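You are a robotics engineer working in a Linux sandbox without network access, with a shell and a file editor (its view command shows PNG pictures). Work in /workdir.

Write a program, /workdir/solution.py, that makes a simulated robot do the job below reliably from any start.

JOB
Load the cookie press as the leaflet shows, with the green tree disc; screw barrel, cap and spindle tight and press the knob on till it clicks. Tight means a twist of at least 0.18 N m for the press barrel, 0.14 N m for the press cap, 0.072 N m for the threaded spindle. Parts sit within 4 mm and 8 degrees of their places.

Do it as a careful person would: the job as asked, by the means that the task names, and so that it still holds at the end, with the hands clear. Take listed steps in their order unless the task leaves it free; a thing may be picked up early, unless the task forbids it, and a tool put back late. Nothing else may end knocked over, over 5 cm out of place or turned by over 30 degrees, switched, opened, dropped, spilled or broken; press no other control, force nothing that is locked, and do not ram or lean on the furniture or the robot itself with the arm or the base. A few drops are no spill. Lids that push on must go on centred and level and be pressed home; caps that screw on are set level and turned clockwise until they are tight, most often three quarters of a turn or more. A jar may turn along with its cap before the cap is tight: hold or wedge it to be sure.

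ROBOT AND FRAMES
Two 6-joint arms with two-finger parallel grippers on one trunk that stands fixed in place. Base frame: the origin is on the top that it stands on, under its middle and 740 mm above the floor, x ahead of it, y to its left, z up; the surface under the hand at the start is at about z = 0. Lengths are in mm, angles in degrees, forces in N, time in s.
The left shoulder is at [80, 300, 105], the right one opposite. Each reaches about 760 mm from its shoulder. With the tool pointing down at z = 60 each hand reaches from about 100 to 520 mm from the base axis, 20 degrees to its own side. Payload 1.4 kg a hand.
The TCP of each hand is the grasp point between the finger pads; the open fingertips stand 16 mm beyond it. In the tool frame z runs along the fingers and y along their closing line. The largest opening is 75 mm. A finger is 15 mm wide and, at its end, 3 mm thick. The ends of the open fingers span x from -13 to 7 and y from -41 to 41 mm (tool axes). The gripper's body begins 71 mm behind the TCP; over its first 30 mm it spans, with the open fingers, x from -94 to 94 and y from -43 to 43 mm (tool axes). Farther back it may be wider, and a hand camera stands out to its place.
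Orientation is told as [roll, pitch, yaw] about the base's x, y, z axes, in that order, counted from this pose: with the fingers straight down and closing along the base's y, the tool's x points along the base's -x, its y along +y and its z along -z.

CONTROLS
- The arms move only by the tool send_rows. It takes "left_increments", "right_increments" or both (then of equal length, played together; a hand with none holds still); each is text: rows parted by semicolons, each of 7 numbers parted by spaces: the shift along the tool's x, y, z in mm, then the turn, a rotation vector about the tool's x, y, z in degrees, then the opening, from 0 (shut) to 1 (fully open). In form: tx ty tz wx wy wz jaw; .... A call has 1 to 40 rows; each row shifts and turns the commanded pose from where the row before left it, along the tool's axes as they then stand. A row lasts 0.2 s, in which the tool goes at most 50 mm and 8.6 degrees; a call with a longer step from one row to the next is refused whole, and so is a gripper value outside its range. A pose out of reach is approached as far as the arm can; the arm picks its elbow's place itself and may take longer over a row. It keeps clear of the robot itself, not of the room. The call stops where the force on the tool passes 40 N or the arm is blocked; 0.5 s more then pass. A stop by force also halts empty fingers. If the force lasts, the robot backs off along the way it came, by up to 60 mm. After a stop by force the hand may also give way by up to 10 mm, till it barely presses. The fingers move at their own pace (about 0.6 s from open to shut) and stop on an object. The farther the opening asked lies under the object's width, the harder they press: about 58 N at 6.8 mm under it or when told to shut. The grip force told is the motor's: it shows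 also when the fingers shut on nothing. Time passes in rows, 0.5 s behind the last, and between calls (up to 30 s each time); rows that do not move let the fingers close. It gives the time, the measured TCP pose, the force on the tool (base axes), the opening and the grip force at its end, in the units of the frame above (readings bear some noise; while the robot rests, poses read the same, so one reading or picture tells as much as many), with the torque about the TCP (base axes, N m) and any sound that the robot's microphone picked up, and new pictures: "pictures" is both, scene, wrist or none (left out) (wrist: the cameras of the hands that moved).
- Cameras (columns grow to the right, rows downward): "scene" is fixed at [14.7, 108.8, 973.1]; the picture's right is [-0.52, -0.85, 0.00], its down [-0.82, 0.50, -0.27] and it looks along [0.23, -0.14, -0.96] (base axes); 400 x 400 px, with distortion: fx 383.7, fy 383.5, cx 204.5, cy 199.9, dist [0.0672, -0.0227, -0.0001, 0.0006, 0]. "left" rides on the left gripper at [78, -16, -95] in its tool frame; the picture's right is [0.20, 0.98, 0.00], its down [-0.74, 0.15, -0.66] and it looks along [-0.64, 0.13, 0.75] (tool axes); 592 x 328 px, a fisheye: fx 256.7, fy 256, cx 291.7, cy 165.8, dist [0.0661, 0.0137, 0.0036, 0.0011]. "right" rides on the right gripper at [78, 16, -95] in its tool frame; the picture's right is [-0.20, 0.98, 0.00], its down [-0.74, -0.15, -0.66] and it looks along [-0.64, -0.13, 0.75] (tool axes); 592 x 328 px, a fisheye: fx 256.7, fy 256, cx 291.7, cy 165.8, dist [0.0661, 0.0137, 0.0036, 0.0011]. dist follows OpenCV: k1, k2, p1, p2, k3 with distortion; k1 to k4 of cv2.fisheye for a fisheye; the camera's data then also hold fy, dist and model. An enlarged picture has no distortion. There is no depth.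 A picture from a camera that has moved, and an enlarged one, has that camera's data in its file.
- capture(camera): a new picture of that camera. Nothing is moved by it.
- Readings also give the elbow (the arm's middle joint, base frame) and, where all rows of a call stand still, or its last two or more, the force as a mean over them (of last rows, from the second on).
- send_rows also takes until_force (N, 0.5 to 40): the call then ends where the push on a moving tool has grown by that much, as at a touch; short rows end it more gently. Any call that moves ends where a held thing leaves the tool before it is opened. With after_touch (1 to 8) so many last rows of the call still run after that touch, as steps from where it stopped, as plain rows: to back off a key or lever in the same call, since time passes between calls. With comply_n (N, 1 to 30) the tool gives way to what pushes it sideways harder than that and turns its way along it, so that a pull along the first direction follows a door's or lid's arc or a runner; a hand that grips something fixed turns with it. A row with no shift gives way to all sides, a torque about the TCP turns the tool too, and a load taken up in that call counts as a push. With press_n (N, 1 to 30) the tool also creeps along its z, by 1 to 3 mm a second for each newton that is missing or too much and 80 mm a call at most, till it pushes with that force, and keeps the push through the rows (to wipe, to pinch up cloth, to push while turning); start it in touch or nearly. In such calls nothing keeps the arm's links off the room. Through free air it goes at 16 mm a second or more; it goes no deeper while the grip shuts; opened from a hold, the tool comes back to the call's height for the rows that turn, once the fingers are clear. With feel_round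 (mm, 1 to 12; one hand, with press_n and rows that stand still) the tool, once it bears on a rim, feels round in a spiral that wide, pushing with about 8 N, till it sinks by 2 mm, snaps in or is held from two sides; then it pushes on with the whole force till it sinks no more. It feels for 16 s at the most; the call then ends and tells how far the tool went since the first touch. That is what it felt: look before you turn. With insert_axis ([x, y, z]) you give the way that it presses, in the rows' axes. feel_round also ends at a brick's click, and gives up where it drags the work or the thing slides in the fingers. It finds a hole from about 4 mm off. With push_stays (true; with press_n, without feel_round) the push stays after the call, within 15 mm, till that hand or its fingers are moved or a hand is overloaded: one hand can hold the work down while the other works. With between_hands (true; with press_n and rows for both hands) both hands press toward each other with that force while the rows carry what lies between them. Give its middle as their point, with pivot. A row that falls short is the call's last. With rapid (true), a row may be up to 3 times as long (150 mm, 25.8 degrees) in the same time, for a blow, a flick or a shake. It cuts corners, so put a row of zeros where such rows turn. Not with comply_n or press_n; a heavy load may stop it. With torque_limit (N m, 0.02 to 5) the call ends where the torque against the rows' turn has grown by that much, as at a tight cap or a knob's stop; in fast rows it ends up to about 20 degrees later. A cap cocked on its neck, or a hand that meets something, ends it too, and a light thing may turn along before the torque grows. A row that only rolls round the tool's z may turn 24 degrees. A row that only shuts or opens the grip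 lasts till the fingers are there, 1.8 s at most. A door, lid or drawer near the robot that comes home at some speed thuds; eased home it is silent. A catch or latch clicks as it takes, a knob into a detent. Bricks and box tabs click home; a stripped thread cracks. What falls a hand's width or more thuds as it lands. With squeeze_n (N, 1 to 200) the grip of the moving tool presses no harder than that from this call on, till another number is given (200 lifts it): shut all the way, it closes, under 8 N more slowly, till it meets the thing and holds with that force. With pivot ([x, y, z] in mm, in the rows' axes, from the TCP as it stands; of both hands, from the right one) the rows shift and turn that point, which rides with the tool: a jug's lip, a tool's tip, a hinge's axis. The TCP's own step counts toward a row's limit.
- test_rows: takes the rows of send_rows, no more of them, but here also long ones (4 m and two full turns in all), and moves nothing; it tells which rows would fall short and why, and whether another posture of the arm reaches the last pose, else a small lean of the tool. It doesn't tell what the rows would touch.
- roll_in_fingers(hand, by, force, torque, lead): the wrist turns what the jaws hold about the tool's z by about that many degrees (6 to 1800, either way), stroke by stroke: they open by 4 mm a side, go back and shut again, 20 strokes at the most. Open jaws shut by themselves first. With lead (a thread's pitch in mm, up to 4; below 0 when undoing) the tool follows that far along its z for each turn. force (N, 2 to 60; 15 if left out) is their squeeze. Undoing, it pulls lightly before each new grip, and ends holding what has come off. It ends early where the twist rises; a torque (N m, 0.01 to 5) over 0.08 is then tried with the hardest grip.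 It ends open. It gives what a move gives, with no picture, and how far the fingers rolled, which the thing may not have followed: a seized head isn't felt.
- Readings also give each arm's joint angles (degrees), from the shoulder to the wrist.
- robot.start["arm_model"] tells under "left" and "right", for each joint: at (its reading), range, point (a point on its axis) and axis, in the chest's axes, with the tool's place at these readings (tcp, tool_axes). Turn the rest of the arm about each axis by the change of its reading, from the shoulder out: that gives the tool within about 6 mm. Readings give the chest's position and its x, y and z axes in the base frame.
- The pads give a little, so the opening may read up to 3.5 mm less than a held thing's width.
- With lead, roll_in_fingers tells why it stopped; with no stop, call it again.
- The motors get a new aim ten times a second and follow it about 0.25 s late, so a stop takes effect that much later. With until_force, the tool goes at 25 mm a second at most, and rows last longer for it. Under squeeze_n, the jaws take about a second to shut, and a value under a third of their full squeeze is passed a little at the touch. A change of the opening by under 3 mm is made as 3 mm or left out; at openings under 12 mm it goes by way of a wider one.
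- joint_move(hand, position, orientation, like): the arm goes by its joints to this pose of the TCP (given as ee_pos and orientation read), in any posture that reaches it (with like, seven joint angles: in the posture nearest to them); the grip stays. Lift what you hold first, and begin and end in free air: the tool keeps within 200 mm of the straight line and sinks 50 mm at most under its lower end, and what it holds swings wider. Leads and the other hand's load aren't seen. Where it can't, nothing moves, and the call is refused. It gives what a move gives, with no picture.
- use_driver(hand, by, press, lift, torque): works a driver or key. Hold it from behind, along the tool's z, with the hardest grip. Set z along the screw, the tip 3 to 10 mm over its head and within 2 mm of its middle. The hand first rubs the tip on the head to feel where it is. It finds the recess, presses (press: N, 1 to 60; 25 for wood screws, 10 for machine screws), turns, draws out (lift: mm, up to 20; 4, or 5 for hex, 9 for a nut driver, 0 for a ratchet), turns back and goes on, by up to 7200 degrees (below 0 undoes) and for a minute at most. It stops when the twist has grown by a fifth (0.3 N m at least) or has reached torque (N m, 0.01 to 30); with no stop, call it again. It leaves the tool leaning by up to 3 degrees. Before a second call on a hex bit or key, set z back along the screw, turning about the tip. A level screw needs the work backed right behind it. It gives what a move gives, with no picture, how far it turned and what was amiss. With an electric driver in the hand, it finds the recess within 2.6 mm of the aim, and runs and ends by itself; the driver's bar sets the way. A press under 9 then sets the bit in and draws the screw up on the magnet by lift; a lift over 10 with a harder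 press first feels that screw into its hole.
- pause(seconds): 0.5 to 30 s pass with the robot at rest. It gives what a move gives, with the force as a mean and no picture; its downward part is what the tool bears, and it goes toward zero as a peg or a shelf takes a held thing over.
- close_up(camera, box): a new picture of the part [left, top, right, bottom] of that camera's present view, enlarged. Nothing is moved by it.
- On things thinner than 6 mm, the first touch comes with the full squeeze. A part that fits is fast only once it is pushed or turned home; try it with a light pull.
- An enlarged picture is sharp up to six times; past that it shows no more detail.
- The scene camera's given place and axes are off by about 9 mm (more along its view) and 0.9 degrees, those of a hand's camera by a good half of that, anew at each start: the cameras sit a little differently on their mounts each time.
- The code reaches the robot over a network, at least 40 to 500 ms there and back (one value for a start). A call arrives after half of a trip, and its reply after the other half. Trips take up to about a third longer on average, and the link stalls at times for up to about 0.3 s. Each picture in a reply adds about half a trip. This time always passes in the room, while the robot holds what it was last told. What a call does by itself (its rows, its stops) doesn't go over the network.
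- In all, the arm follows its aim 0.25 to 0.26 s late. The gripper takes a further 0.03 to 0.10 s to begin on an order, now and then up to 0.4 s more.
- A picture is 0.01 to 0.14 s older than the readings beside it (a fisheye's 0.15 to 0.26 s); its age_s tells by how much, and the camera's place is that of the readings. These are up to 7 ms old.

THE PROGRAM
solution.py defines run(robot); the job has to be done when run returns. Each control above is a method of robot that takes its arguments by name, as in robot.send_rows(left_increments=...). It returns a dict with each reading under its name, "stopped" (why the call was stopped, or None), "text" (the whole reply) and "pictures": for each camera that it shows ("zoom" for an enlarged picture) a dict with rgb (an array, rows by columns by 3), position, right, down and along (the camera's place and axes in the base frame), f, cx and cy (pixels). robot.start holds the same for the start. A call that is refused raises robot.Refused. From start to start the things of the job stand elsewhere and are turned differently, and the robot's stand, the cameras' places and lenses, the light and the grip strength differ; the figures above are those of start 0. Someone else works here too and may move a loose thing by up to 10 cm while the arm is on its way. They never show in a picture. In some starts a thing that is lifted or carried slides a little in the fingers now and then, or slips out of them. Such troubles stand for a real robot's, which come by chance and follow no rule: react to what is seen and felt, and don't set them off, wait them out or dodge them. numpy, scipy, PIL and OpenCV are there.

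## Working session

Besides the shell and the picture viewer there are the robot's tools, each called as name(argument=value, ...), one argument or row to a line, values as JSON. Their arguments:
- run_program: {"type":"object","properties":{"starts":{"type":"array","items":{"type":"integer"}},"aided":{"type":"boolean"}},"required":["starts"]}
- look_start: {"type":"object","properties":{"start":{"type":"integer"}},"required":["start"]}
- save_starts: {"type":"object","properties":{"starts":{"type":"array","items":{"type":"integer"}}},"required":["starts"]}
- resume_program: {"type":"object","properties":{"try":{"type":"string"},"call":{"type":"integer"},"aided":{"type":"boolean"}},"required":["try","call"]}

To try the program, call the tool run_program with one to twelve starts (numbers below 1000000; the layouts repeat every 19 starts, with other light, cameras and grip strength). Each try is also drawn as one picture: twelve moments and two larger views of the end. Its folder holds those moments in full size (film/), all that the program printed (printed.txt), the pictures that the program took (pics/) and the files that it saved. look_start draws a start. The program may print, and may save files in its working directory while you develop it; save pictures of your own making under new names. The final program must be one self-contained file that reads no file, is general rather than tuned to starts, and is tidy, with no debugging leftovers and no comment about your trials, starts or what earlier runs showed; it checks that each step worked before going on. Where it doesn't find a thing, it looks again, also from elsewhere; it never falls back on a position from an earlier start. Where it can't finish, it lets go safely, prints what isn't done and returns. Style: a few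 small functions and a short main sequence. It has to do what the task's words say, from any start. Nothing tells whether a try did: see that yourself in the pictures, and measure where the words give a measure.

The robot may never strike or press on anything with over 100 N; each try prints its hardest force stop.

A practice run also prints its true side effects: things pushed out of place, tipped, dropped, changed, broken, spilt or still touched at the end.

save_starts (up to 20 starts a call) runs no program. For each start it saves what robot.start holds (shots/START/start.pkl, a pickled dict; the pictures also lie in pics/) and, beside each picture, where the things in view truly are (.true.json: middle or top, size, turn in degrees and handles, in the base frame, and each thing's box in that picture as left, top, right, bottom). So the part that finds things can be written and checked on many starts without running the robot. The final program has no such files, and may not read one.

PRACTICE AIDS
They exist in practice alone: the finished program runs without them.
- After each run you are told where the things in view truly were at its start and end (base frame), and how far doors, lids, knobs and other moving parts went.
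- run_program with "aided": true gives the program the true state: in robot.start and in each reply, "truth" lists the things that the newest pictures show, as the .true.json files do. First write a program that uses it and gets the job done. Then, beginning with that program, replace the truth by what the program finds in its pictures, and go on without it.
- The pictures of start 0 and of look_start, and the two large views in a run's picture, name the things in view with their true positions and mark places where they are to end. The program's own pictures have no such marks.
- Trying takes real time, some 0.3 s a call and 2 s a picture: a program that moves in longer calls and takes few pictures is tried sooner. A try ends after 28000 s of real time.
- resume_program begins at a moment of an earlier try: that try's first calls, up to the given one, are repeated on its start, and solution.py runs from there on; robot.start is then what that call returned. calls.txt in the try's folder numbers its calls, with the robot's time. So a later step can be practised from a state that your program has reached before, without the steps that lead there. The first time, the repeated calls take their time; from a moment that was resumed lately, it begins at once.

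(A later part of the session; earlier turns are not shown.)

```bash
cd /workdir; cat harness.py; cat t_look.py; cat t_show.py; cat wrap_dev.py; cat lg.sh
```

```text
"""dev wrapper round core.run: logs steps, fits and truth"""
from off import *
import builtins
def pack(v):
    d={k:x for k,x in v.__dict__.items() if k not in ('tones','arm','other','rgb','fingers')}
    d['jpg']=cv2.imencode('.jpg',v.rgb,[1,95,cv2.IMWRITE_JPEG_SAMPLING_FACTOR,cv2.IMWRITE_JPEG_SAMPLING_FACTOR_444])[1]; d['mask']=cv2.imencode('.png',v.fingers.astype(np.uint8))[1]; return d
def unpack(f):
    vs,before,shift,tilt,pivot,others,more,caller,T,after=pickle.load(open(f,'rb')); views=[]
    for d in vs:
        v=View.__new__(View); v.__dict__.update(d); v.rgb=cv2.imdecode(d['jpg'],1); v.fingers=cv2.imdecode(d['mask'],0)>0; views.append(v)
    parts=[Part(n,frame=f) for n,f,_ in before]
    for p,b in zip(parts,before): p.dent=b[2]
    return types.SimpleNamespace(parts=parts,views=views,shift=shift,tilt=tilt,pivot=pivot,others=[Part(n,frame=f) for n,f in others],more=more,caller=caller,T=T,after=after)
LIMIT=[99]
class Enough(BaseException): pass
def install(robot,pics=True):
    st=types.SimpleNamespace(bad=0,n=0,table=None,arms=None)
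    def T(n):
        t=robot.truth
        if n not in t or 'ring' not in t: return ''
        r=np.array(t['ring']['centre'],float); c=np.array(t[n]['centre'],float)
        return f"| T {c-r*[1,1,0] if norm((c-r)[:2])<30 and n!='ring' else c} t{t[n]['tilt']:.0f} y{t[n]['yaw']:.0f}"
    plain=core.sight; pm=core.match; last=[]
    def match(*a):
        m=pm(*a); last.append(round(float(m),2)); return m
    core.match=match
    def sight(parts,views,shift,tilt,pivot,others,*more):
        p=parts[0]; c0=p.middle; a0=p.axis; last.clear(); before=[(b.name,b.frame,b.dent) for b in parts]; ok=plain(parts,views,shift,tilt,pivot,others,*more); st.n+=1; name=f'f{robot.n:03d}_{st.n:03d}_{p.name}'
        if pics: pickle.dump(([pack(v) for v in views],before,shift,tilt,pivot,[(b.name,b.frame) for b in others if b.name.split()[-1] in SECTIONS and b not in parts],more,sys._getframe(1).f_code.co_name,robot.truth,p.frame),open(name+'.pkl','wb'))
        if pics: cv2.imwrite(name+'.jpg',np.hstack([draw(v,parts,others=others) for v in views]),[1,85])
        log('  fit',name,sys._getframe(1).f_code.co_name,'' if ok else 'FAILED',last,'at',np.round(p.at(0),1),'moved',np.round(p.middle-c0,1),'tilt',round(angle(p.axis,UP),1),'by',round(angle(p.axis,a0),1),T(p.name)); return ok
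    core.sight=sight
    def wrap(name,before=None,after=None):
        f=getattr(core,name)
        def g(*a,**k):
            if before: log('>>',name,robot.n,before(*a,**k))
            r=f(*a,**k)
            if after: log('<<',name,after(r,*a,**k))
            return r
        setattr(core,name,g)
    pitch=lambda h:round(np.degrees(np.arctan2(-h[0,2],-h[2,2])))
    wrap('stance',None,lambda r,arms,p,aside:f'{r.arm.name} score {r.score:.1f} pitch {pitch(np.linalg.inv(r.tool))} aside {aside}' if r.arm else f'none score 0 pitch - aside {aside}')
    wrap('best_turner',None,lambda r,arms,p,g:f'{r[0].name} pitch {pitch(r[1])} span {core.free_turn(r[0],p,r[1])[1]}')
    wrap('vantages',None,lambda r,*a:f'{r[0].arm.name} score {r[0].score:.1f}')
    enter=core.Watcher.__enter__
    def wenter(w):
        enter(w); line=(w.arm.aim@w.arm.mount)[:3,3]-w.table.press[0].at(w.rim)
        log('<< watcher',w.arm.name,'NONE' if w.arm.parked else f'dist {norm(line):.0f} slant {angle(line,UP):.0f} ease {float(w.arm.ease(w.arm.aim,OPEN)):.0f} side {90-abs(90-angle(line*[1,1,0],w.holder.tool[:3,1]*[1,1,0])):.0f}'); return w
    core.Watcher.__enter__=wenter
    wrap('rim_edge',None,lambda r,p,v,rad,h:f'{rad} {r:.2f}')
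    wrap('tell_ends',None,lambda r,a,p:f'axis {np.round(p.axis,2)} {T(p.name)}')
    wrap('lay_aside',lambda aa,a:a.load.name)
    wrap('withdraw',lambda a:a.name)
    wrap('take',None,lambda r,a,p,**k:f'{r.name} w {r.width} {T(p.name)}')
    wrap('colour_shows',None,lambda r,*a:r)
    wrap('astray',None,lambda r,tb,p,h:f'{np.round(r,1)} {T(p.name)}')
    wrap('stroke',None,lambda r,arm,p,h,s,sp,f:f'{s-r:.0f} deg {np.array(p.twists[-6:])} base {np.median(p.twists[:15]):.2f} {T("ring")} {T(p.name)}')
    wrap('search',lambda a,t,n:n)
    wrap('put_in',lambda a:a.load.name+' '+a.name)
    def chart(r,tb,views,*a):
        pickle.dump(([freeze(v) for v in views],robot.start,tb),open(f'survey{robot.n}.pkl','wb'))
        return ' '.join(f'{n} {np.round(p.middle)} t{angle(p.axis,UP):.0f}' for n,p in tb.parts.items())
    wrap('chart',None,chart); wrap('find',None,lambda r,t,p,*a:f'{p.name} {r:.2f}')
    def begin(arms,tb,part):
        if pics: mark(robot,arms,tb,'at_'+part.name)
        return part.name.upper()+f' cpu {time.process_time():.0f}'
    wrap('assemble',begin,lambda r,a,t,p:T(p.name))
    look=core.Watcher.look
    def wlook(w):
        r=look(w); a=w.part.at(0)-w.table.seat(0)[:3,3]; log('<< look',r,'est',np.round(a,1),'drift',np.round(carry(w.drift,w.part.at(0))-w.part.at(0),1),T(w.part.name)); return r
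    core.Watcher.look=wlook
    def pr(*a):
        builtins.print(*a); log('!!',*a)
        if str(a[0]).startswith('Stopped'): log(traceback.format_exc())
        if not str(a[0]).startswith('The '): st.bad+=1
        if st.bad>=LIMIT[0]: raise Enough()
    core.print=pr
def mark(robot,arms,tb,name):
    keep=[(a.robot,a.reply) for a in arms]
    for a in arms: a.robot=None; a.reply=None
    pickle.dump((arms,tb,robot.n,robot.truth),open(f'{name}.pkl','wb'))
    for a,k in zip(arms,keep): a.robot,a.reply=k
def dev_run(robot):
    robot=Spy(robot); install(robot)
    try: core.run(robot)
    except Enough: pass
    except Exception: log(traceback.format_exc()); print(traceback.format_exc()[-900:])
    log('END',robot.n,robot.clock,f'cpu {time.process_time():.0f}')
def dev_resume(robot,path,step,last='knob'):
    robot=Spy(robot); arms,tb,robot.n,robot.truth=pickle.load(open(f'/workdir/runs/{path}/at_{step}.pkl','rb')); install(robot)
    for a in arms: a.robot=robot
    try:
        for n in list(PLACES)[list(PLACES).index(step):list(PLACES).index(last)+1]: core.assemble(arms,tb,tb.parts[n])
        park(arms)
    except Exception: log(traceback.format_exc()); print(traceback.format_exc()[-900:])

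def dev_drops(robot,plan):
    """whole job, but the fingers are opened once per planned part: 'lift' right after the lift, a share for mid-carry"""
    robot=Spy(robot); install(robot); tk=core.take
    def take(arms,part,aside=False):
        arm=tk(arms,part,aside); how=plan.pop(part.name,None)
        if how is None: return arm
        if how!='lift': arm.glide(pose(np.array(how,float))@arm.aim,15)
        log('** DROP',part.name,np.round(part.middle))
        getattr(robot,'send_rows')(**{arm.name+'_increments':';'.join(['0 0 0 0 0 0 %.2f'%min(1,(arm.width+25)/75)]*4)})
        arm.move(rest=8)
        return arm
    core.take=take
    try: core.run(robot)
    except Enough: pass
    except Exception: log(traceback.format_exc()); print(traceback.format_exc()[-900:])
    log('END',robot.n,robot.clock,f'cpu {time.process_time():.0f}')
"""replay Watcher.look on logged pictures: python t_look.py VARIANT parts runs.. -> tmp/look_VARIANT.pkl"""
from harness import *
import re,copy,multiprocessing as mp
def sequences(run):
    seqs=[]; cur=None; files=[]
    for l in open(run+'/log.txt'):
        if l.startswith('>> put_in'): cur=(run,l.split()[3],[]); seqs.append(cur); files=[]
        elif cur and l.strip().startswith('fit '): files.append((l.split()[1],l.split()[2]))
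        elif cur and l.startswith('<< look'): cur[2].append(files); files=[]
    return [s for s in seqs if s[2]]
class V(View):
    def place(s,drift=np.eye(4)):
        s.tool=drift@s.base; s.frame=s.tool@s.mnt; s.eye=s.frame[:3,3]
def wrapv(v,base=None):
    v.__class__=V; v.mnt=np.linalg.inv(v.tool)@v.frame; v.base=v.tool if base is None else base; v.place(); return v
def replay(seq):
    run,name,looks=seq; out=[]; base=None; tb=Table(); part=Part(name)
    holder=types.SimpleNamespace(load=part,table=tb); other=types.SimpleNamespace(parked=True); holder.other=other; w=None
    for files in looks:
        get=lambda c,k:next((unpack(f'{run}/{f}.pkl') for f,cc in files[::k] if cc==c),None)
        ml=get('measure_load',1); fp=get('find_press',1); rg=get('register',1)
        hv=wrapv(ml.views[0])
        if w is None:
            tb.press=fp.parts+[p for p in fp.others if p.name in INNER and p.name!=name]; z=tb.top=tb.press[0].at(0)[2]
            for p in tb.press: p.level=p.at(0)[2]-z
            tb.parts={p.name:p for p in [*tb.press,part]}; part.dent=ml.parts[0].dent
            holder.hold=np.linalg.inv(hv.tool)@ml.parts[0].frame; w=Watcher(holder)
        holder.tool=hv.tool; part.frame=hv.tool@holder.hold; holder.zoom=lambda *a:hv
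        if rg and rg.parts[0].name=='ring':
            sv=wrapv(rg.views[0],base); base=sv.base; other.parked=False; other.zoom=lambda *a:sv
        ok=VAR(w); T=ml.T
        if name not in T or 'ring' not in T: continue
        t=np.array(T[name]['centre'],float)-T['ring']['centre']; e=part.middle-tb.press[0].middle
        out.append((run.split('/')[-1],name,files[0][0][:4],all(ok),other.parked,e-t,angle(part.axis,UP),T[name]['tilt'],t,part.at(0)-tb.press[0].middle,hv.tool,holder.hold,part.height))
    return out
def report(res,show=False):
    for n in PLACES:
        r=[x for x in res if x[1]==n]
        if not r: continue
        runs=np.array([x[0] for x in r]); e=np.zeros((len(r),3)); sc=e.copy()
        for k in set(runs):
            idx=np.flatnonzero(runs==k); ax=unit(np.median([r[i][11][:3,2] for i in idx],0))
            e[idx]=[r[i][9]-(r[i][8]-r[i][12]/2*r[i][10][:3,:3]@ax) for i in idx]; sc[idx]=e[idx]-np.median(e[idx],0)
            if show: print(k,*[np.round(v,1) for v in e[idx]])
        last=np.r_[runs[1:]!=runs[:-1],True]; sc[last]=0; d=norm(e[:,:2]); s=norm(sc[:,:2])
        print(n,len(r),'fail',sum(not x[3] for x in r),'lat mean %.2f p90 %.2f max %.2f'%(d.mean(),np.percentile(d,90),d.max()),'scatter %.2f'%np.sqrt((s**2).mean()),'z %.2f sd %.2f scatter %.2f'%(e[:,2].mean(),e[:,2].std(),sc[:,2].std()),'worst',*[f'{r[k][0][-2:]}{r[k][2]}:{s[k]:.1f}' for k in np.argsort(-s)[:6]])
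if __name__=='__main__':
    import variants; VAR=getattr(variants,sys.argv[1]); names=sys.argv[2].split(',')
    seqs=[s for r in sys.argv[3:] for d in sorted(glob.glob('/workdir/runs/'+r)) for s in sequences(d) if s[1] in names or names==['all']]
    res=sum(mp.Pool(2).map(replay,seqs,1),[]); pickle.dump(res,open(f'/workdir/tmp/look_{sys.argv[1]}_{sys.argv[2]}.pkl','wb'))
    report(res)
from t_look import *
np.set_printoptions(linewidth=250,precision=1,suppress=True)
R=[pickle.load(open(f'tmp/look_{v}_{sys.argv[1]}.pkl','rb')) for v in sys.argv[2:]]
runs=sorted({x[0] for x in R[0]})
for k in runs:
    for name in PLACES:
      for v,res in zip(sys.argv[2:],R):
        r=[x for x in res if x[0]==k and x[1]==name]
        if not r: continue
        ax=unit(np.median([x[11][:3,2] for x in r],0)); y=unit(r[-1][10][:3,1]*[1,1,0]); B=np.array([np.cross(y,UP),y,UP])
        e=[B@(x[9]-(x[8]-x[12]/2*x[10][:3,:3]@ax)) for x in r]
        print(k[-2:],name[:3],v.ljust(3),*['%4.1f,%4.1f,%4.1f%s'%(*a,' |' if x[3] else '!|') for a,x in zip(e,r)][:9])
import sys; sys.path.insert(0,'/workdir')
from harness import *
LIMIT[0]=5
def run(robot): dev_run(robot)
# lg.sh RUN : compact log
sed "s/TRUTH ring/T/; s/  */ /g; s/\['stops so far[^]]*\]//" runs/$1/log.txt | cut -c1-${2:-200}
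```

```bash
cd /workdir; cat off.py | head -80; grep -c "out of reach" runs/04*/log.txt runs/03[4-9]*/log.txt | grep -v ":0"; grep -h "out of reach" runs/04*/log.txt runs/03[4-9]*/log.txt | cut -c1-330 | head -30
```

```text
"""offline helpers"""
from dev import *
import glob, json, types
from mont import mont, scatter
def tru(s): return truth({'truth':json.load(open(f'/workdir/shots/{s%19}/pics/000_scene.true.json'))['things']})
def survey(s):
    f=glob.glob(f'/workdir/runs/00[678]_start{s}/survey.pkl')[0]
    vs,st=pickle.load(open(f,'rb')); rb=types.SimpleNamespace(start=st)
    tb=Table(); arms=[Arm(rb,'left',tb),Arm(rb,'right',tb)]
    return arms,[thaw(d,arms[d['name']=='right']) for d in vs]
def calibrated(s):
    vs,st=pickle.load(open(f'/workdir/cal/{s}.pkl','rb')); rb=types.SimpleNamespace(start=st)
    tb=Table(); arms=[Arm(rb,'left',tb),Arm(rb,'right',tb)]; views=[thaw(d,arms[d['name']=='right']) for d in vs]
    for v in views: v.arm.offsets=v.offsets; v.arm.mount=v.mount
    return arms,views
import os
def ref_table(s,tb):
    P,G=pickle.load(open(f'/workdir/ref/{s}.pkl','rb')); T=tru(s)
    for n in P: tb.parts[n]=Part(n,frame=P[n])
    t=T['leaflet']; R=turn((t['yaw']+90)*UP); foot=np.array(t['centre'])*[1,1,0]-96*R[:,0]
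    Rl=R@turn(25*Y); tb.leaflet=(G@pose(foot+Rl@[40,0,146],Rl),np.array([40,210,150]))
    for k in (-62,62): tb.fixtures.append(pillar('disc2',carry(G,(T['disc']['centre']+k*turn(T['disc']['yaw']*UP)@X)*[1,1,0]),24,24))
    return G
def setup(robot):
    s=int(os.getcwd().split('start')[-1]); robot=Spy(robot)
    vs,st=pickle.load(open(f'/workdir/cal/{s}.pkl','rb')); tb=Table(); now=robot.start; robot.start=st
    arms=[Arm(robot,'left',tb),Arm(robot,'right',tb)]; robot.start=now
    for d in vs: a=arms[d['name']=='right']; a.offsets=d['offsets']; a.mount=d['mount']
    for a in arms: a.read(now); a.order=a.reading; a.goal=a.q
    ref_table(s,tb); watch(robot); return robot,arms,tb

def watch(robot):
    """log every single-view fit with an overlay"""
    plain=core.fit; count=[0]
    def fit(parts,views,*a,**k):
        f0=parts[0].frame.copy(); c0=parts[0].middle; m=plain(parts,views,*a,**k); p=parts[0]
        if len(views)<=2:
            count[0]+=1; name=f'f{robot.n:03d}_{count[0]:02d}_{p.name}'
            cv2.imwrite(name+'.jpg',draw(views[-1],parts,others=k.get('others',a[3] if len(a)>3 else ())),[1,90])
            log('  fit',name,round(m,2),'at',np.round(p.at(0),1),'moved',np.round(p.middle-c0,1),'tilt',round(angle(p.axis,UP),1),'by',round(angle(p.axis,f0[:3,2]),1))
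        return m
    core.fit=fit
def rel(robot,*names):
    T=robot.truth; r=np.array(T['ring']['centre'])
    log('  TRUTH ring',r,T['ring']['yaw'],T['ring']['tilt'],*[f"{n} {np.array(T[n]['centre'])-r*[1,1,0]} yaw {T[n]['yaw']} tilt {T[n]['tilt']}" for n in names])

def mark(robot,arms,tb,name,**extra):
    """checkpoint for resume_program"""
    keep=[(a.robot,a.reply,a.lens) for a in arms]
    for a in arms: a.robot=None; a.reply=None
    pickle.dump((arms,tb,robot.n,robot.truth,extra),open(f'{name}.pkl','wb'))
    for a,k in zip(arms,keep): a.robot,a.reply,a.lens=k
    log('MARK',name,robot.n); print('MARK',name,robot.n)
def resume(robot,path):
    robot=Spy(robot); arms,tb,robot.n,robot.truth,extra=pickle.load(open(f'/workdir/runs/{path}.pkl','rb'))
    for a in arms: a.robot=robot
    watch(robot); return robot,arms,tb
def trace():
    plain=Arm.send
    def send(a,postures,**k):
        r=plain(a,postures,**k); log('      order-q',postures[-1]-a.q,'goal-q',a.goal-a.q,'tcp miss',a.aim[:3,3]-a.tool[:3,3]); return r
    Arm.send=send

def torques():
    plain=Arm.send; f=open('tau.txt','w')
    def send(a,postures,**k):
        r=plain(a,postures,**k); T,P,A=a.links.forward(a.q)
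        tau=np.cross(A,T[:3,3]-P)@a.force/1000+A@a.moment
        print(a.robot.n,*np.round(postures[-1]-a.q,3),*np.round(tau,3),file=f,flush=True); return r
    Arm.send=send

def picture(path):
    p=json.load(open(path+'.json')); p['rgb']=cv2.imread(path+'.png')[...,::-1].copy(); return p
def state(run,step):
    arms,tb,n,tr=pickle.load(open(f'/workdir/runs/{run}/at_{step}.pkl','rb')); return arms,tb
def zooms(run):
    """call number -> picture path"""
    calls=[int(l.split()[0]) for l in open(f'/workdir/runs/{run}/calls.txt') if 'close_up' in l]
    return dict(zip(calls,sorted((f[:-4] for f in glob.glob(f'/workdir/runs/{run}/pics/*_zoom.png')),key=lambda f:int(os.path.basename(f).split('_')[0]))))
runs/044_start76/log.txt:17
runs/035_start71/log.txt:50
 #103 332.0 l n26  [196.3, -34.9, 50.2] [-1.9, -10.8, -57.2] F [-1.5, 1.2, 1.5] [0.07, -0.01, 0.04] w 45.8 23.2  ['left hand out of reach, approached as far as the arm can: row 1 (row 1: the arm would meet the other arm; short by 6.0 mm and 2.0 degrees)']
 #104 332.8 l n26  [196.3, -34.9, 50.1] [-1.9, -10.8, -57.2] F [-1.5, 2.2, 0.8] [0.1, 0.01, 0.07] w 45.8 22.9  ['left hand out of reach, approached as far as the arm can: row 1 (row 1: the arm would meet the other arm; short by 7.0 mm and 2.0 degrees)']
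 #105 333.5 l n4  [196.3, -34.9, 50.1] [-1.9, -10.8, -57.2] F [-1.1, 1.9, 1.9] [0.09, 0.02, 0.06] w 45.8 23.0  ['left hand out of reach, approached as far as the arm can: row 1 (row 1: the arm would meet the other arm; short by 5.0 mm and 0.0 degrees)']
 #109 337.8 l n26  [194.1, -34.7, 50.0] [-2.5, -10.5, -56.9] F [1.4, -1.5, 1.1] [-0.04, 0.02, 0.0] w 45.8 22.9  ['left hand out of reach, approached as far as the arm can: row 1 (row 1: the arm would meet the other arm; short by 4.0 mm and 1.0 degrees)']
 #110 338.6 l n26  [194.6, -34.6, 49.9] [-2.5, -10.4, -56.9] F [-2.6, 4.8, -1.5] [-0.04, 0.03, -0.05] w 45.8 23.1  ['left hand out of reach, approached as far as the arm can: row 1 (row 1: the arm would meet the other arm; short by 7.0 mm and 2.0 degrees)']
 #111 339.4 l n4  [194.6, -34.6, 49.9] [-2.5, -10.4, -56.9] F [-1.0, 4.5, -0.9] [-0.05, 0.02, -0.08] w 45.8 23.1  ['left hand out of reach, approached as far as the arm can: row 1 (row 1: the arm would meet the other arm; short by 4.0 mm and 0.0 degrees)']
 #115 343.8 l n26  [194.8, -34.6, 53.6] [-2.4, -10.1, -56.9] F [-2.1, 3.9, -1.0] [-0.05, 0.03, -0.01] w 45.8 22.8  ['left hand out of reach, approached as far as the arm can: row 1 (row 1: the arm would meet the other arm; short by 8.0 mm and 2.0 degrees)']
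 #116 344.6 l n26  [194.8, -34.6, 53.6] [-2.4, -10.1, -56.9] F [-2.0, 4.8, 0.0] [-0.06, 0.04, 0.0] w 45.8 22.9  ['left hand out of reach, approached as far as the arm can: row 1 (row 1: the arm would meet the other arm; short by 10.0 mm and 2.0 degrees)']
 #117 345.4 l n4  [194.8, -34.6, 53.6] [-2.4, -10.1, -56.9] F [-2.3, 5.5, -0.3] [-0.07, -0.01, -0.02] w 45.8 23.0  ['left hand out of reach, approached as far as the arm can: row 1 (row 1: the arm would meet the other arm; short by 4.0 mm and 0.0 degrees)']
 #121 349.9 l n26  [194.5, -33.8, 55.4] [-2.0, -9.5, -57.1] F [-2.4, 3.6, 0.2] [-0.07, 0.05, -0.04] w 45.8 23.4  ['left hand out of reach, approached as far as the arm can: row 1 (row 1: the arm would meet the other arm; short by 9.0 mm and 1.0 degrees)']
 #122 350.6 l n26  [194.9, -33.5, 55.4] [-2.0, -9.5, -57.0] F [-0.4, 0.7, 1.1] [-0.04, 0.05, -0.01] w 45.8 23.1  ['left hand out of reach, approached as far as the arm can: row 1 (row 1: the arm would meet the other arm; short by 12.0 mm and 1.0 degrees)']
 #123 351.4 l n4  [194.9, -33.5, 55.3] [-2.0, -9.5, -57.0] F [0.0, 1.3, 0.6] [-0.03, 0.03, 0.0] w 45.8 23.2  ['left hand out of reach, approached as far as the arm can: row 1 (row 1: the arm would meet the other arm; short by 4.0 mm and 0.0 degrees)']
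 #127 355.9 l n26  [194.5, -34.0, 58.2] [-1.9, -8.8, -57.1] F [-2.6, 6.4, -1.3] [-0.06, 0.0, -0.03] w 45.8 23.1  ['left hand out of reach, approached as far as the arm can: row 1 (row 1: the arm would meet the other arm; short by 14.0 mm and 2.0 degrees)']
 #128 356.7 l n26  [194.5, -34.1, 58.2] [-1.9, -8.8, -57.1] F [-2.7, 5.5, -1.0] [-0.05, -0.03, -0.01] w 45.8 23.1  ['left hand out of reach, approached as far as the arm can: row 1 (row 1: the arm would meet the other arm; short by 15.0 mm and 1.0 degrees)']
 #129 357.5 l n4  [194.5, -34.1, 58.2] [-1.9, -8.8, -57.1] F [-3.1, 6.0, -1.8] [-0.04, 0.0, 0.02] w 45.8 23.3  ['left hand out of reach, approached as far as the arm can: row 1 (row 1: the arm would meet the other arm; short by 4.0 mm and 0.0 degrees)']
 #133 362.3 l n26  [193.8, -35.1, 62.0] [-2.2, -8.3, -56.7] F [1.4, -2.5, 2.0] [0.02, -0.07, -0.05] w 45.8 23.4  ['left hand out of reach, approached as far as the arm can: row 1 (row 1: the arm would meet the other arm; short by 18.0 mm and 2.0 degrees)']
 #134 363.1 l n26  [193.7, -35.0, 62.0] [-2.2, -8.3, -56.7] F [0.8, -2.5, 1.0] [0.03, -0.06, -0.03] w 45.8 23.4  ['left hand out of reach, approached as far as the arm can: row 1 (row 1: the arm would meet the other arm; short by 20.0 mm and 1.0 degrees)']
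 #102 317.9 l n26  [197.3, 66.3, 110.0] [27.6, 62.6, -169.6] F [-10.9, -1.8, -2.5] [-1.38, 0.61, 0.56] w 46.4 51.8  ['left hand out of reach, approached as far as the arm can: row 3 (row 3: joint 6 at its end (1 is at the shoulder); short by 10.0 mm and 2.0 degrees)']
 #107 329.5 l n26  [195.7, 64.5, 114.3] [25.0, 63.4, -172.3] F [-10.8, 2.5, 0.9] [-1.22, 0.54, 0.58] w 46.4 51.9  ['left hand out of reach, approached as far as the arm can: row 1 (row 1: joint 6 at its end (1 is at the shoulder); short by 6.0 mm and 1.0 degrees)']
 #111 335.6 l n26  [195.6, 65.4, 112.3] [25.0, 63.7, -172.2] F [-10.4, 3.0, 0.8] [-1.24, 0.59, 0.56] w 46.4 52.4  ['left hand out of reach, approached as far as the arm can: row 1 (row 1: joint 6 at its end (1 is at the shoulder); short by 5.0 mm and 1.0 degrees)']
 #112 337.1 l n26  [195.7, 67.8, 111.9] [24.0, 64.5, -172.7] F [-11.0, 2.0, 0.7] [-1.34, 0.62, 0.62] w 46.4 52.1  ['left hand out of reach, approached as far as the arm can: row 3 (row 3: joint 6 at its end (1 is at the shoulder); short by 9.0 mm and 2.0 degrees)']
 #116 342.9 l n26  [197.2, 68.6, 112.5] [20.8, 64.8, -175.5] F [-12.4, 1.8, 0.7] [-1.21, 0.42, 0.59] w 46.4 52.4  ['left hand out of reach, approached as far as the arm can: row 3 (row 3: joint 6 at its end (1 is at the shoulder); short by 9.0 mm and 2.0 degrees)']
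 #117 344.3 l n26  [196.5, 69.9, 110.6] [19.9, 64.9, -176.5] F [-13.3, -0.7, -2.0] [-1.18, 0.44, 0.61] w 46.4 52.4  ['left hand out of reach, approached as far as the arm can: row 3 (row 3: joint 6 at its end (1 is at the shoulder); short by 10.0 mm and 2.0 degrees)']
 #121 350.4 l n26  [195.7, 71.1, 108.6] [22.7, 64.6, -174.0] F [-13.0, -0.6, -4.8] [-1.42, 0.57, 0.61] w 46.4 52.6  ['left hand out of reach, approached as far as the arm can: row 1 (row 1: joint 6 at its end (1 is at the shoulder); short by 5.0 mm and 0.0 degrees)']
 #126 361.9 l n26  [193.8, 64.4, 112.6] [21.1, 65.0, -175.9] F [-7.0, 6.0, -2.0] [-1.42, 0.4, 0.64] w 46.4 52.0  ['left hand out of reach, approached as far as the arm can: row 1 (row 1: joint 6 at its end (1 is at the shoulder); short by 6.0 mm and 1.0 degrees)']
 #127 363.0 l n26  [194.0, 65.1, 112.8] [21.3, 65.0, -175.6] F [-13.6, -3.3, -3.2] [-1.4, 0.43, 0.64] w 46.4 52.6  ['left hand out of reach, approached as far as the arm can: row 1 (row 1: joint 6 at its end (1 is at the shoulder); short by 5.0 mm and 0.0 degrees)']
 #139 384.4 l n26  [190.9, 70.1, 107.9] [25.5, 66.0, -171.9] F [-12.3, 2.5, 0.0] [-1.39, 0.67, 0.6] w 46.4 51.9  ['left hand out of reach, approached as far as the arm can: row 1 (row 1: joint 6 at its end (1 is at the shoulder); short by 7.0 mm and 1.0 degrees)']
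 #140 385.4 l n26  [190.9, 71.0, 107.7] [26.3, 66.1, -171.1] F [-11.4, 3.5, -0.7] [-1.44, 0.65, 0.58] w 46.4 52.2  ['left hand out of reach, approached as far as the arm can: row 1 (row 1: joint 6 at its end (1 is at the shoulder); short by 5.0 mm and 1.0 degrees)']
 #144 391.5 l n26  [191.0, 75.0, 106.7] [27.6, 67.2, -169.4] F [-13.7, 3.5, 0.4] [-1.52, 0.64, 0.57] w 46.4 51.8  ['left hand out of reach, approached as far as the arm can: row 1 (row 1: joint 6 at its end (1 is at the shoulder); short by 8.0 mm and 0.0 degrees)']
 #145 392.5 l n26  [191.0, 75.1, 106.7] [27.6, 67.2, -169.5] F [-13.2, 4.5, -0.2] [-1.52, 0.7, 0.6] w 46.4 51.5  ['left hand out of reach, approached as far as the arm can: row 1 (row 1: joint 6 at its end (1 is at the shoulder); short by 6.0 mm and 1.0 degrees)']
```

```bash
cd /workdir; cat t_bar*.py | head -80; cat t_sv.py; cat tmp/look1.txt | tail -8
```

```text
from off import *
def load(f):
    vs,st,tb=pickle.load(open(f,'rb')); rb=types.SimpleNamespace(start=st); arms=[Arm(rb,'left',tb),Arm(rb,'right',tb)]
    views=[thaw(d,arms[d['name']=='right']) for d in vs]
    return tb,views
if __name__=='__main__':
  for f in sys.argv[1:]:
    tb,views=load(f); part=tb.parts.pop('barrel'); 
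    for n in ('piston','spindle'): tb.parts.pop(n)
    places=sorted(lying_places(part,views),key=lambda p:-p[0]); seen=[]
    for k,(s,fr) in enumerate(places[:150]):
        part.frame=fr
        if any(norm(m-part.middle)<25 and abs(a@part.axis)>0.8 for m,a in seen): continue
        seen.append((part.middle,part.axis)); m0=part.middle; g=tb.gap(part.middle[None],tb.stands)[0]
        if len(seen)>16: break
        near=best_views(part,views); fit([part],near,(2.5,2.5,10),(3,3,0),part.centre,rounds=(1,0.5)); fit([part],near,2,(8,8,0),part.centre,rounds=(1,0.5,0.25))
        print(k,round(s,1),np.round(m0),'gap',round(g),'->',np.round(part.middle),np.round(part.axis,2),round(match([part],near,[],6),2),'gap',np.round(tb.gap(part.at(np.linspace(10,95,5)[:,None]),tb.stands)))
from t_bar import *
import re,multiprocessing as mp
def one(f):
    run=os.path.dirname(f); n=int(re.findall(r'survey(\d+)',f)[0]); tb,views=load(f)
    if any(p.name=='barrel' for p in tb.press): return None
    # truth: the first logged truth of the barrel after this survey
    T=None; after=False
    for l in open(run+'/log.txt'):
        if l.startswith(f' #{n} ') or l.startswith(f' #{n-1} '): after=True
        m=re.search(r'barrel find_near.*\| T \[([^\]]*)\] t(\d+) y(-?\d+)',l)
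        if after and m: T=np.array(m.group(1).split(),float); break
    if T is None: return None
    part=tb.parts.pop('barrel'); was=part.middle
    for k in ('piston','spindle'): tb.parts.pop(k)
    places=sorted(FN(part,views),key=lambda p:-p[0]); seen=[]
    for s,fr in places:
        part.frame=fr
        if tb.gap(part.at(np.linspace(10,95,5)[:,None]),tb.stands).min()<8 or any(norm(m-part.middle)<25 and abs(a@part.axis)>0.8 for m,a,_ in seen): continue
        seen.append((part.middle,part.axis,s))
        if norm(part.middle-T)<28: return f'{run[5:]}/{n}: rank {len(seen)} {s:.1f}/{seen[0][2]:.1f} err {norm(was-T):.0f}'
    return f'{run[5:]}/{n}: NONE'
if __name__=='__main__':
    import variants2; FN=getattr(variants2,sys.argv[1])
    fs=sorted(sum([glob.glob(f'runs/{r}/survey*.pkl') for r in sys.argv[2:]],[]))
    print(*[r for r in mp.Pool(1).map(one,fs,1) if r],sep='\n')
from t_bar import *
import re,multiprocessing as mp
LOOKS['steel']=[(-0.3,0,-0.1),(0.6,0.06,0.12)]
def one(f):
    run=os.path.dirname(f); n=int(re.findall(r'survey(\d+)',f)[0]); tb,views=load(f)
    T=None; after=False
    for l in open(run+'/log.txt'):
        if l.startswith(f' #{n} ') or l.startswith(f' #{n-1} '): after=True
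        m=re.search(r'barrel find_near.*\| T \[([^\]]*)\] t(\d+) y(-?\d+)',l)
        if after and m: T=np.array(m.group(1).split(),float); break
    if T is None or norm(T[:2])<50: return None
    part=tb.parts.pop('barrel')
    for k in ('piston','spindle'): tb.parts.pop(k)
    votes=colour_votes(views,tb); out=[]
    for s,fr in lying_places(part,views):
        part.frame=fr; P=part.at(np.linspace(10,95,9)[:,None]); cells=np.clip(np.rint((P-CORNER)/VOXEL).astype(int),0,np.array(GRID)-1)
        out.append((s,*part.middle,*part.axis,tb.gap(P,tb.stands).min(),*[votes[k][tuple((cells+[0,0,dz]).T)].mean() for k in ('grey','steel') for dz in (0,3)],norm(part.middle-T)))
    return f'{run[5:]}/{n}',np.array(out)
fs=sorted(sum([glob.glob(f'runs/{r}/survey*.pkl') for r in sys.argv[1:]],[]))
pickle.dump([r for r in mp.Pool(1).map(one,fs,1) if r],open('tmp/bar3.pkl','wb'))
from off import *
R=pickle.load(open('tmp/bar3.pkl','rb'))
def rank(A,s):
    seen=[]
    for k in np.argsort(-s):
        a=A[k]
        if a[7]<8 or any(norm(m[1:4]-a[1:4])<25 and abs(m[4:7]@a[4:7])>0.8 for m in seen): continue
        seen.append(a)
        if a[12]<28: return len(seen),s[k]/s[(A[:,7]>=8)&(A[:,12]>60)].max()
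    return 99,0
for name,f in dict(old=lambda A:A[:,0],g0=lambda A:A[:,0]*(0.05+A[:,8]),g3=lambda A:A[:,0]*(0.05+A[:,9]),s0=lambda A:A[:,0]*(0.05+A[:,10]),s3=lambda A:A[:,0]*(0.05+A[:,11]),s02=lambda A:A[:,0]*(0.2+A[:,10]),g02=lambda A:A[:,0]*(0.15+A[:,8])).items():
    r=[rank(A,f(A)) for _,A in R]; print(name,*[a for a,b in r],'| ratios',np.round(np.sort([b for a,b in r])[:8],1))
from off import *
f=sys.argv[1]; vs,st,tb=pickle.load(open(f,'rb')); views=[thaw(d) for d in vs]
ims=[]
for v in views:
    v.fingers=np.zeros(v.rgb.shape[:2],bool)
    ims.append(draw(v,[tb.parts[n] for n in sys.argv[2].split(',')]))
while len(ims)%4: ims.append(ims[0]*0)
im=np.vstack([np.hstack(ims[i:i+4]) for i in range(0,len(ims),4)]); cv2.imwrite('/workdir/tmp/m.png',cv2.resize(im,None,fx=0.8,fy=0.8,interpolation=cv2.INTER_AREA))
disc 41 fail 0 lat mean 0.68 p90 1.14 max 1.38 scatter 0.40 z -0.17 sd 0.32 scatter 0.24 worst 66f049:0.9 75f049:0.9 69f046:0.8 68f053:0.7 76f131:0.7 76f100:0.7
barrel 113 fail 3 lat mean 1.85 p90 2.48 max 9.82 scatter 2.05 z -0.66 sd 1.17 scatter 1.10 worst 75f214:7.6 75f201:7.5 75f220:7.1 75f208:7.0 75f117:5.8 75f099:5.6
dough 52 fail 8 lat mean 2.49 p90 3.67 max 22.91 scatter 3.22 z -0.89 sd 1.78 scatter 1.17 worst 79f195:21.3 79f220:4.1 79f214:3.4 79f208:3.1 69f178:2.8 79f232:2.5
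piston 34 fail 0 lat mean 1.17 p90 1.99 max 3.78 scatter 0.62 z -1.08 sd 0.61 scatter 0.34 worst 79f286:1.4 69f222:1.4 71f328:1.3 71f325:0.9 76f485:0.9 79f283:0.8
cap 45 fail 0 lat mean 2.34 p90 4.37 max 6.86 scatter 1.31 z -2.45 sd 2.48 scatter 2.31 worst 71f431:5.4 71f436:3.3 69f260:2.9 71f434:2.5 71f442:2.1 71f397:2.1
knob 37 fail 1 lat mean 1.05 p90 1.58 max 4.20 scatter 0.97 z -0.03 sd 0.37 scatter 0.30 worst 76f863:5.1 76f885:1.3 70f661:1.1 76f882:0.7 79f662:0.7 69f586:0.7
```

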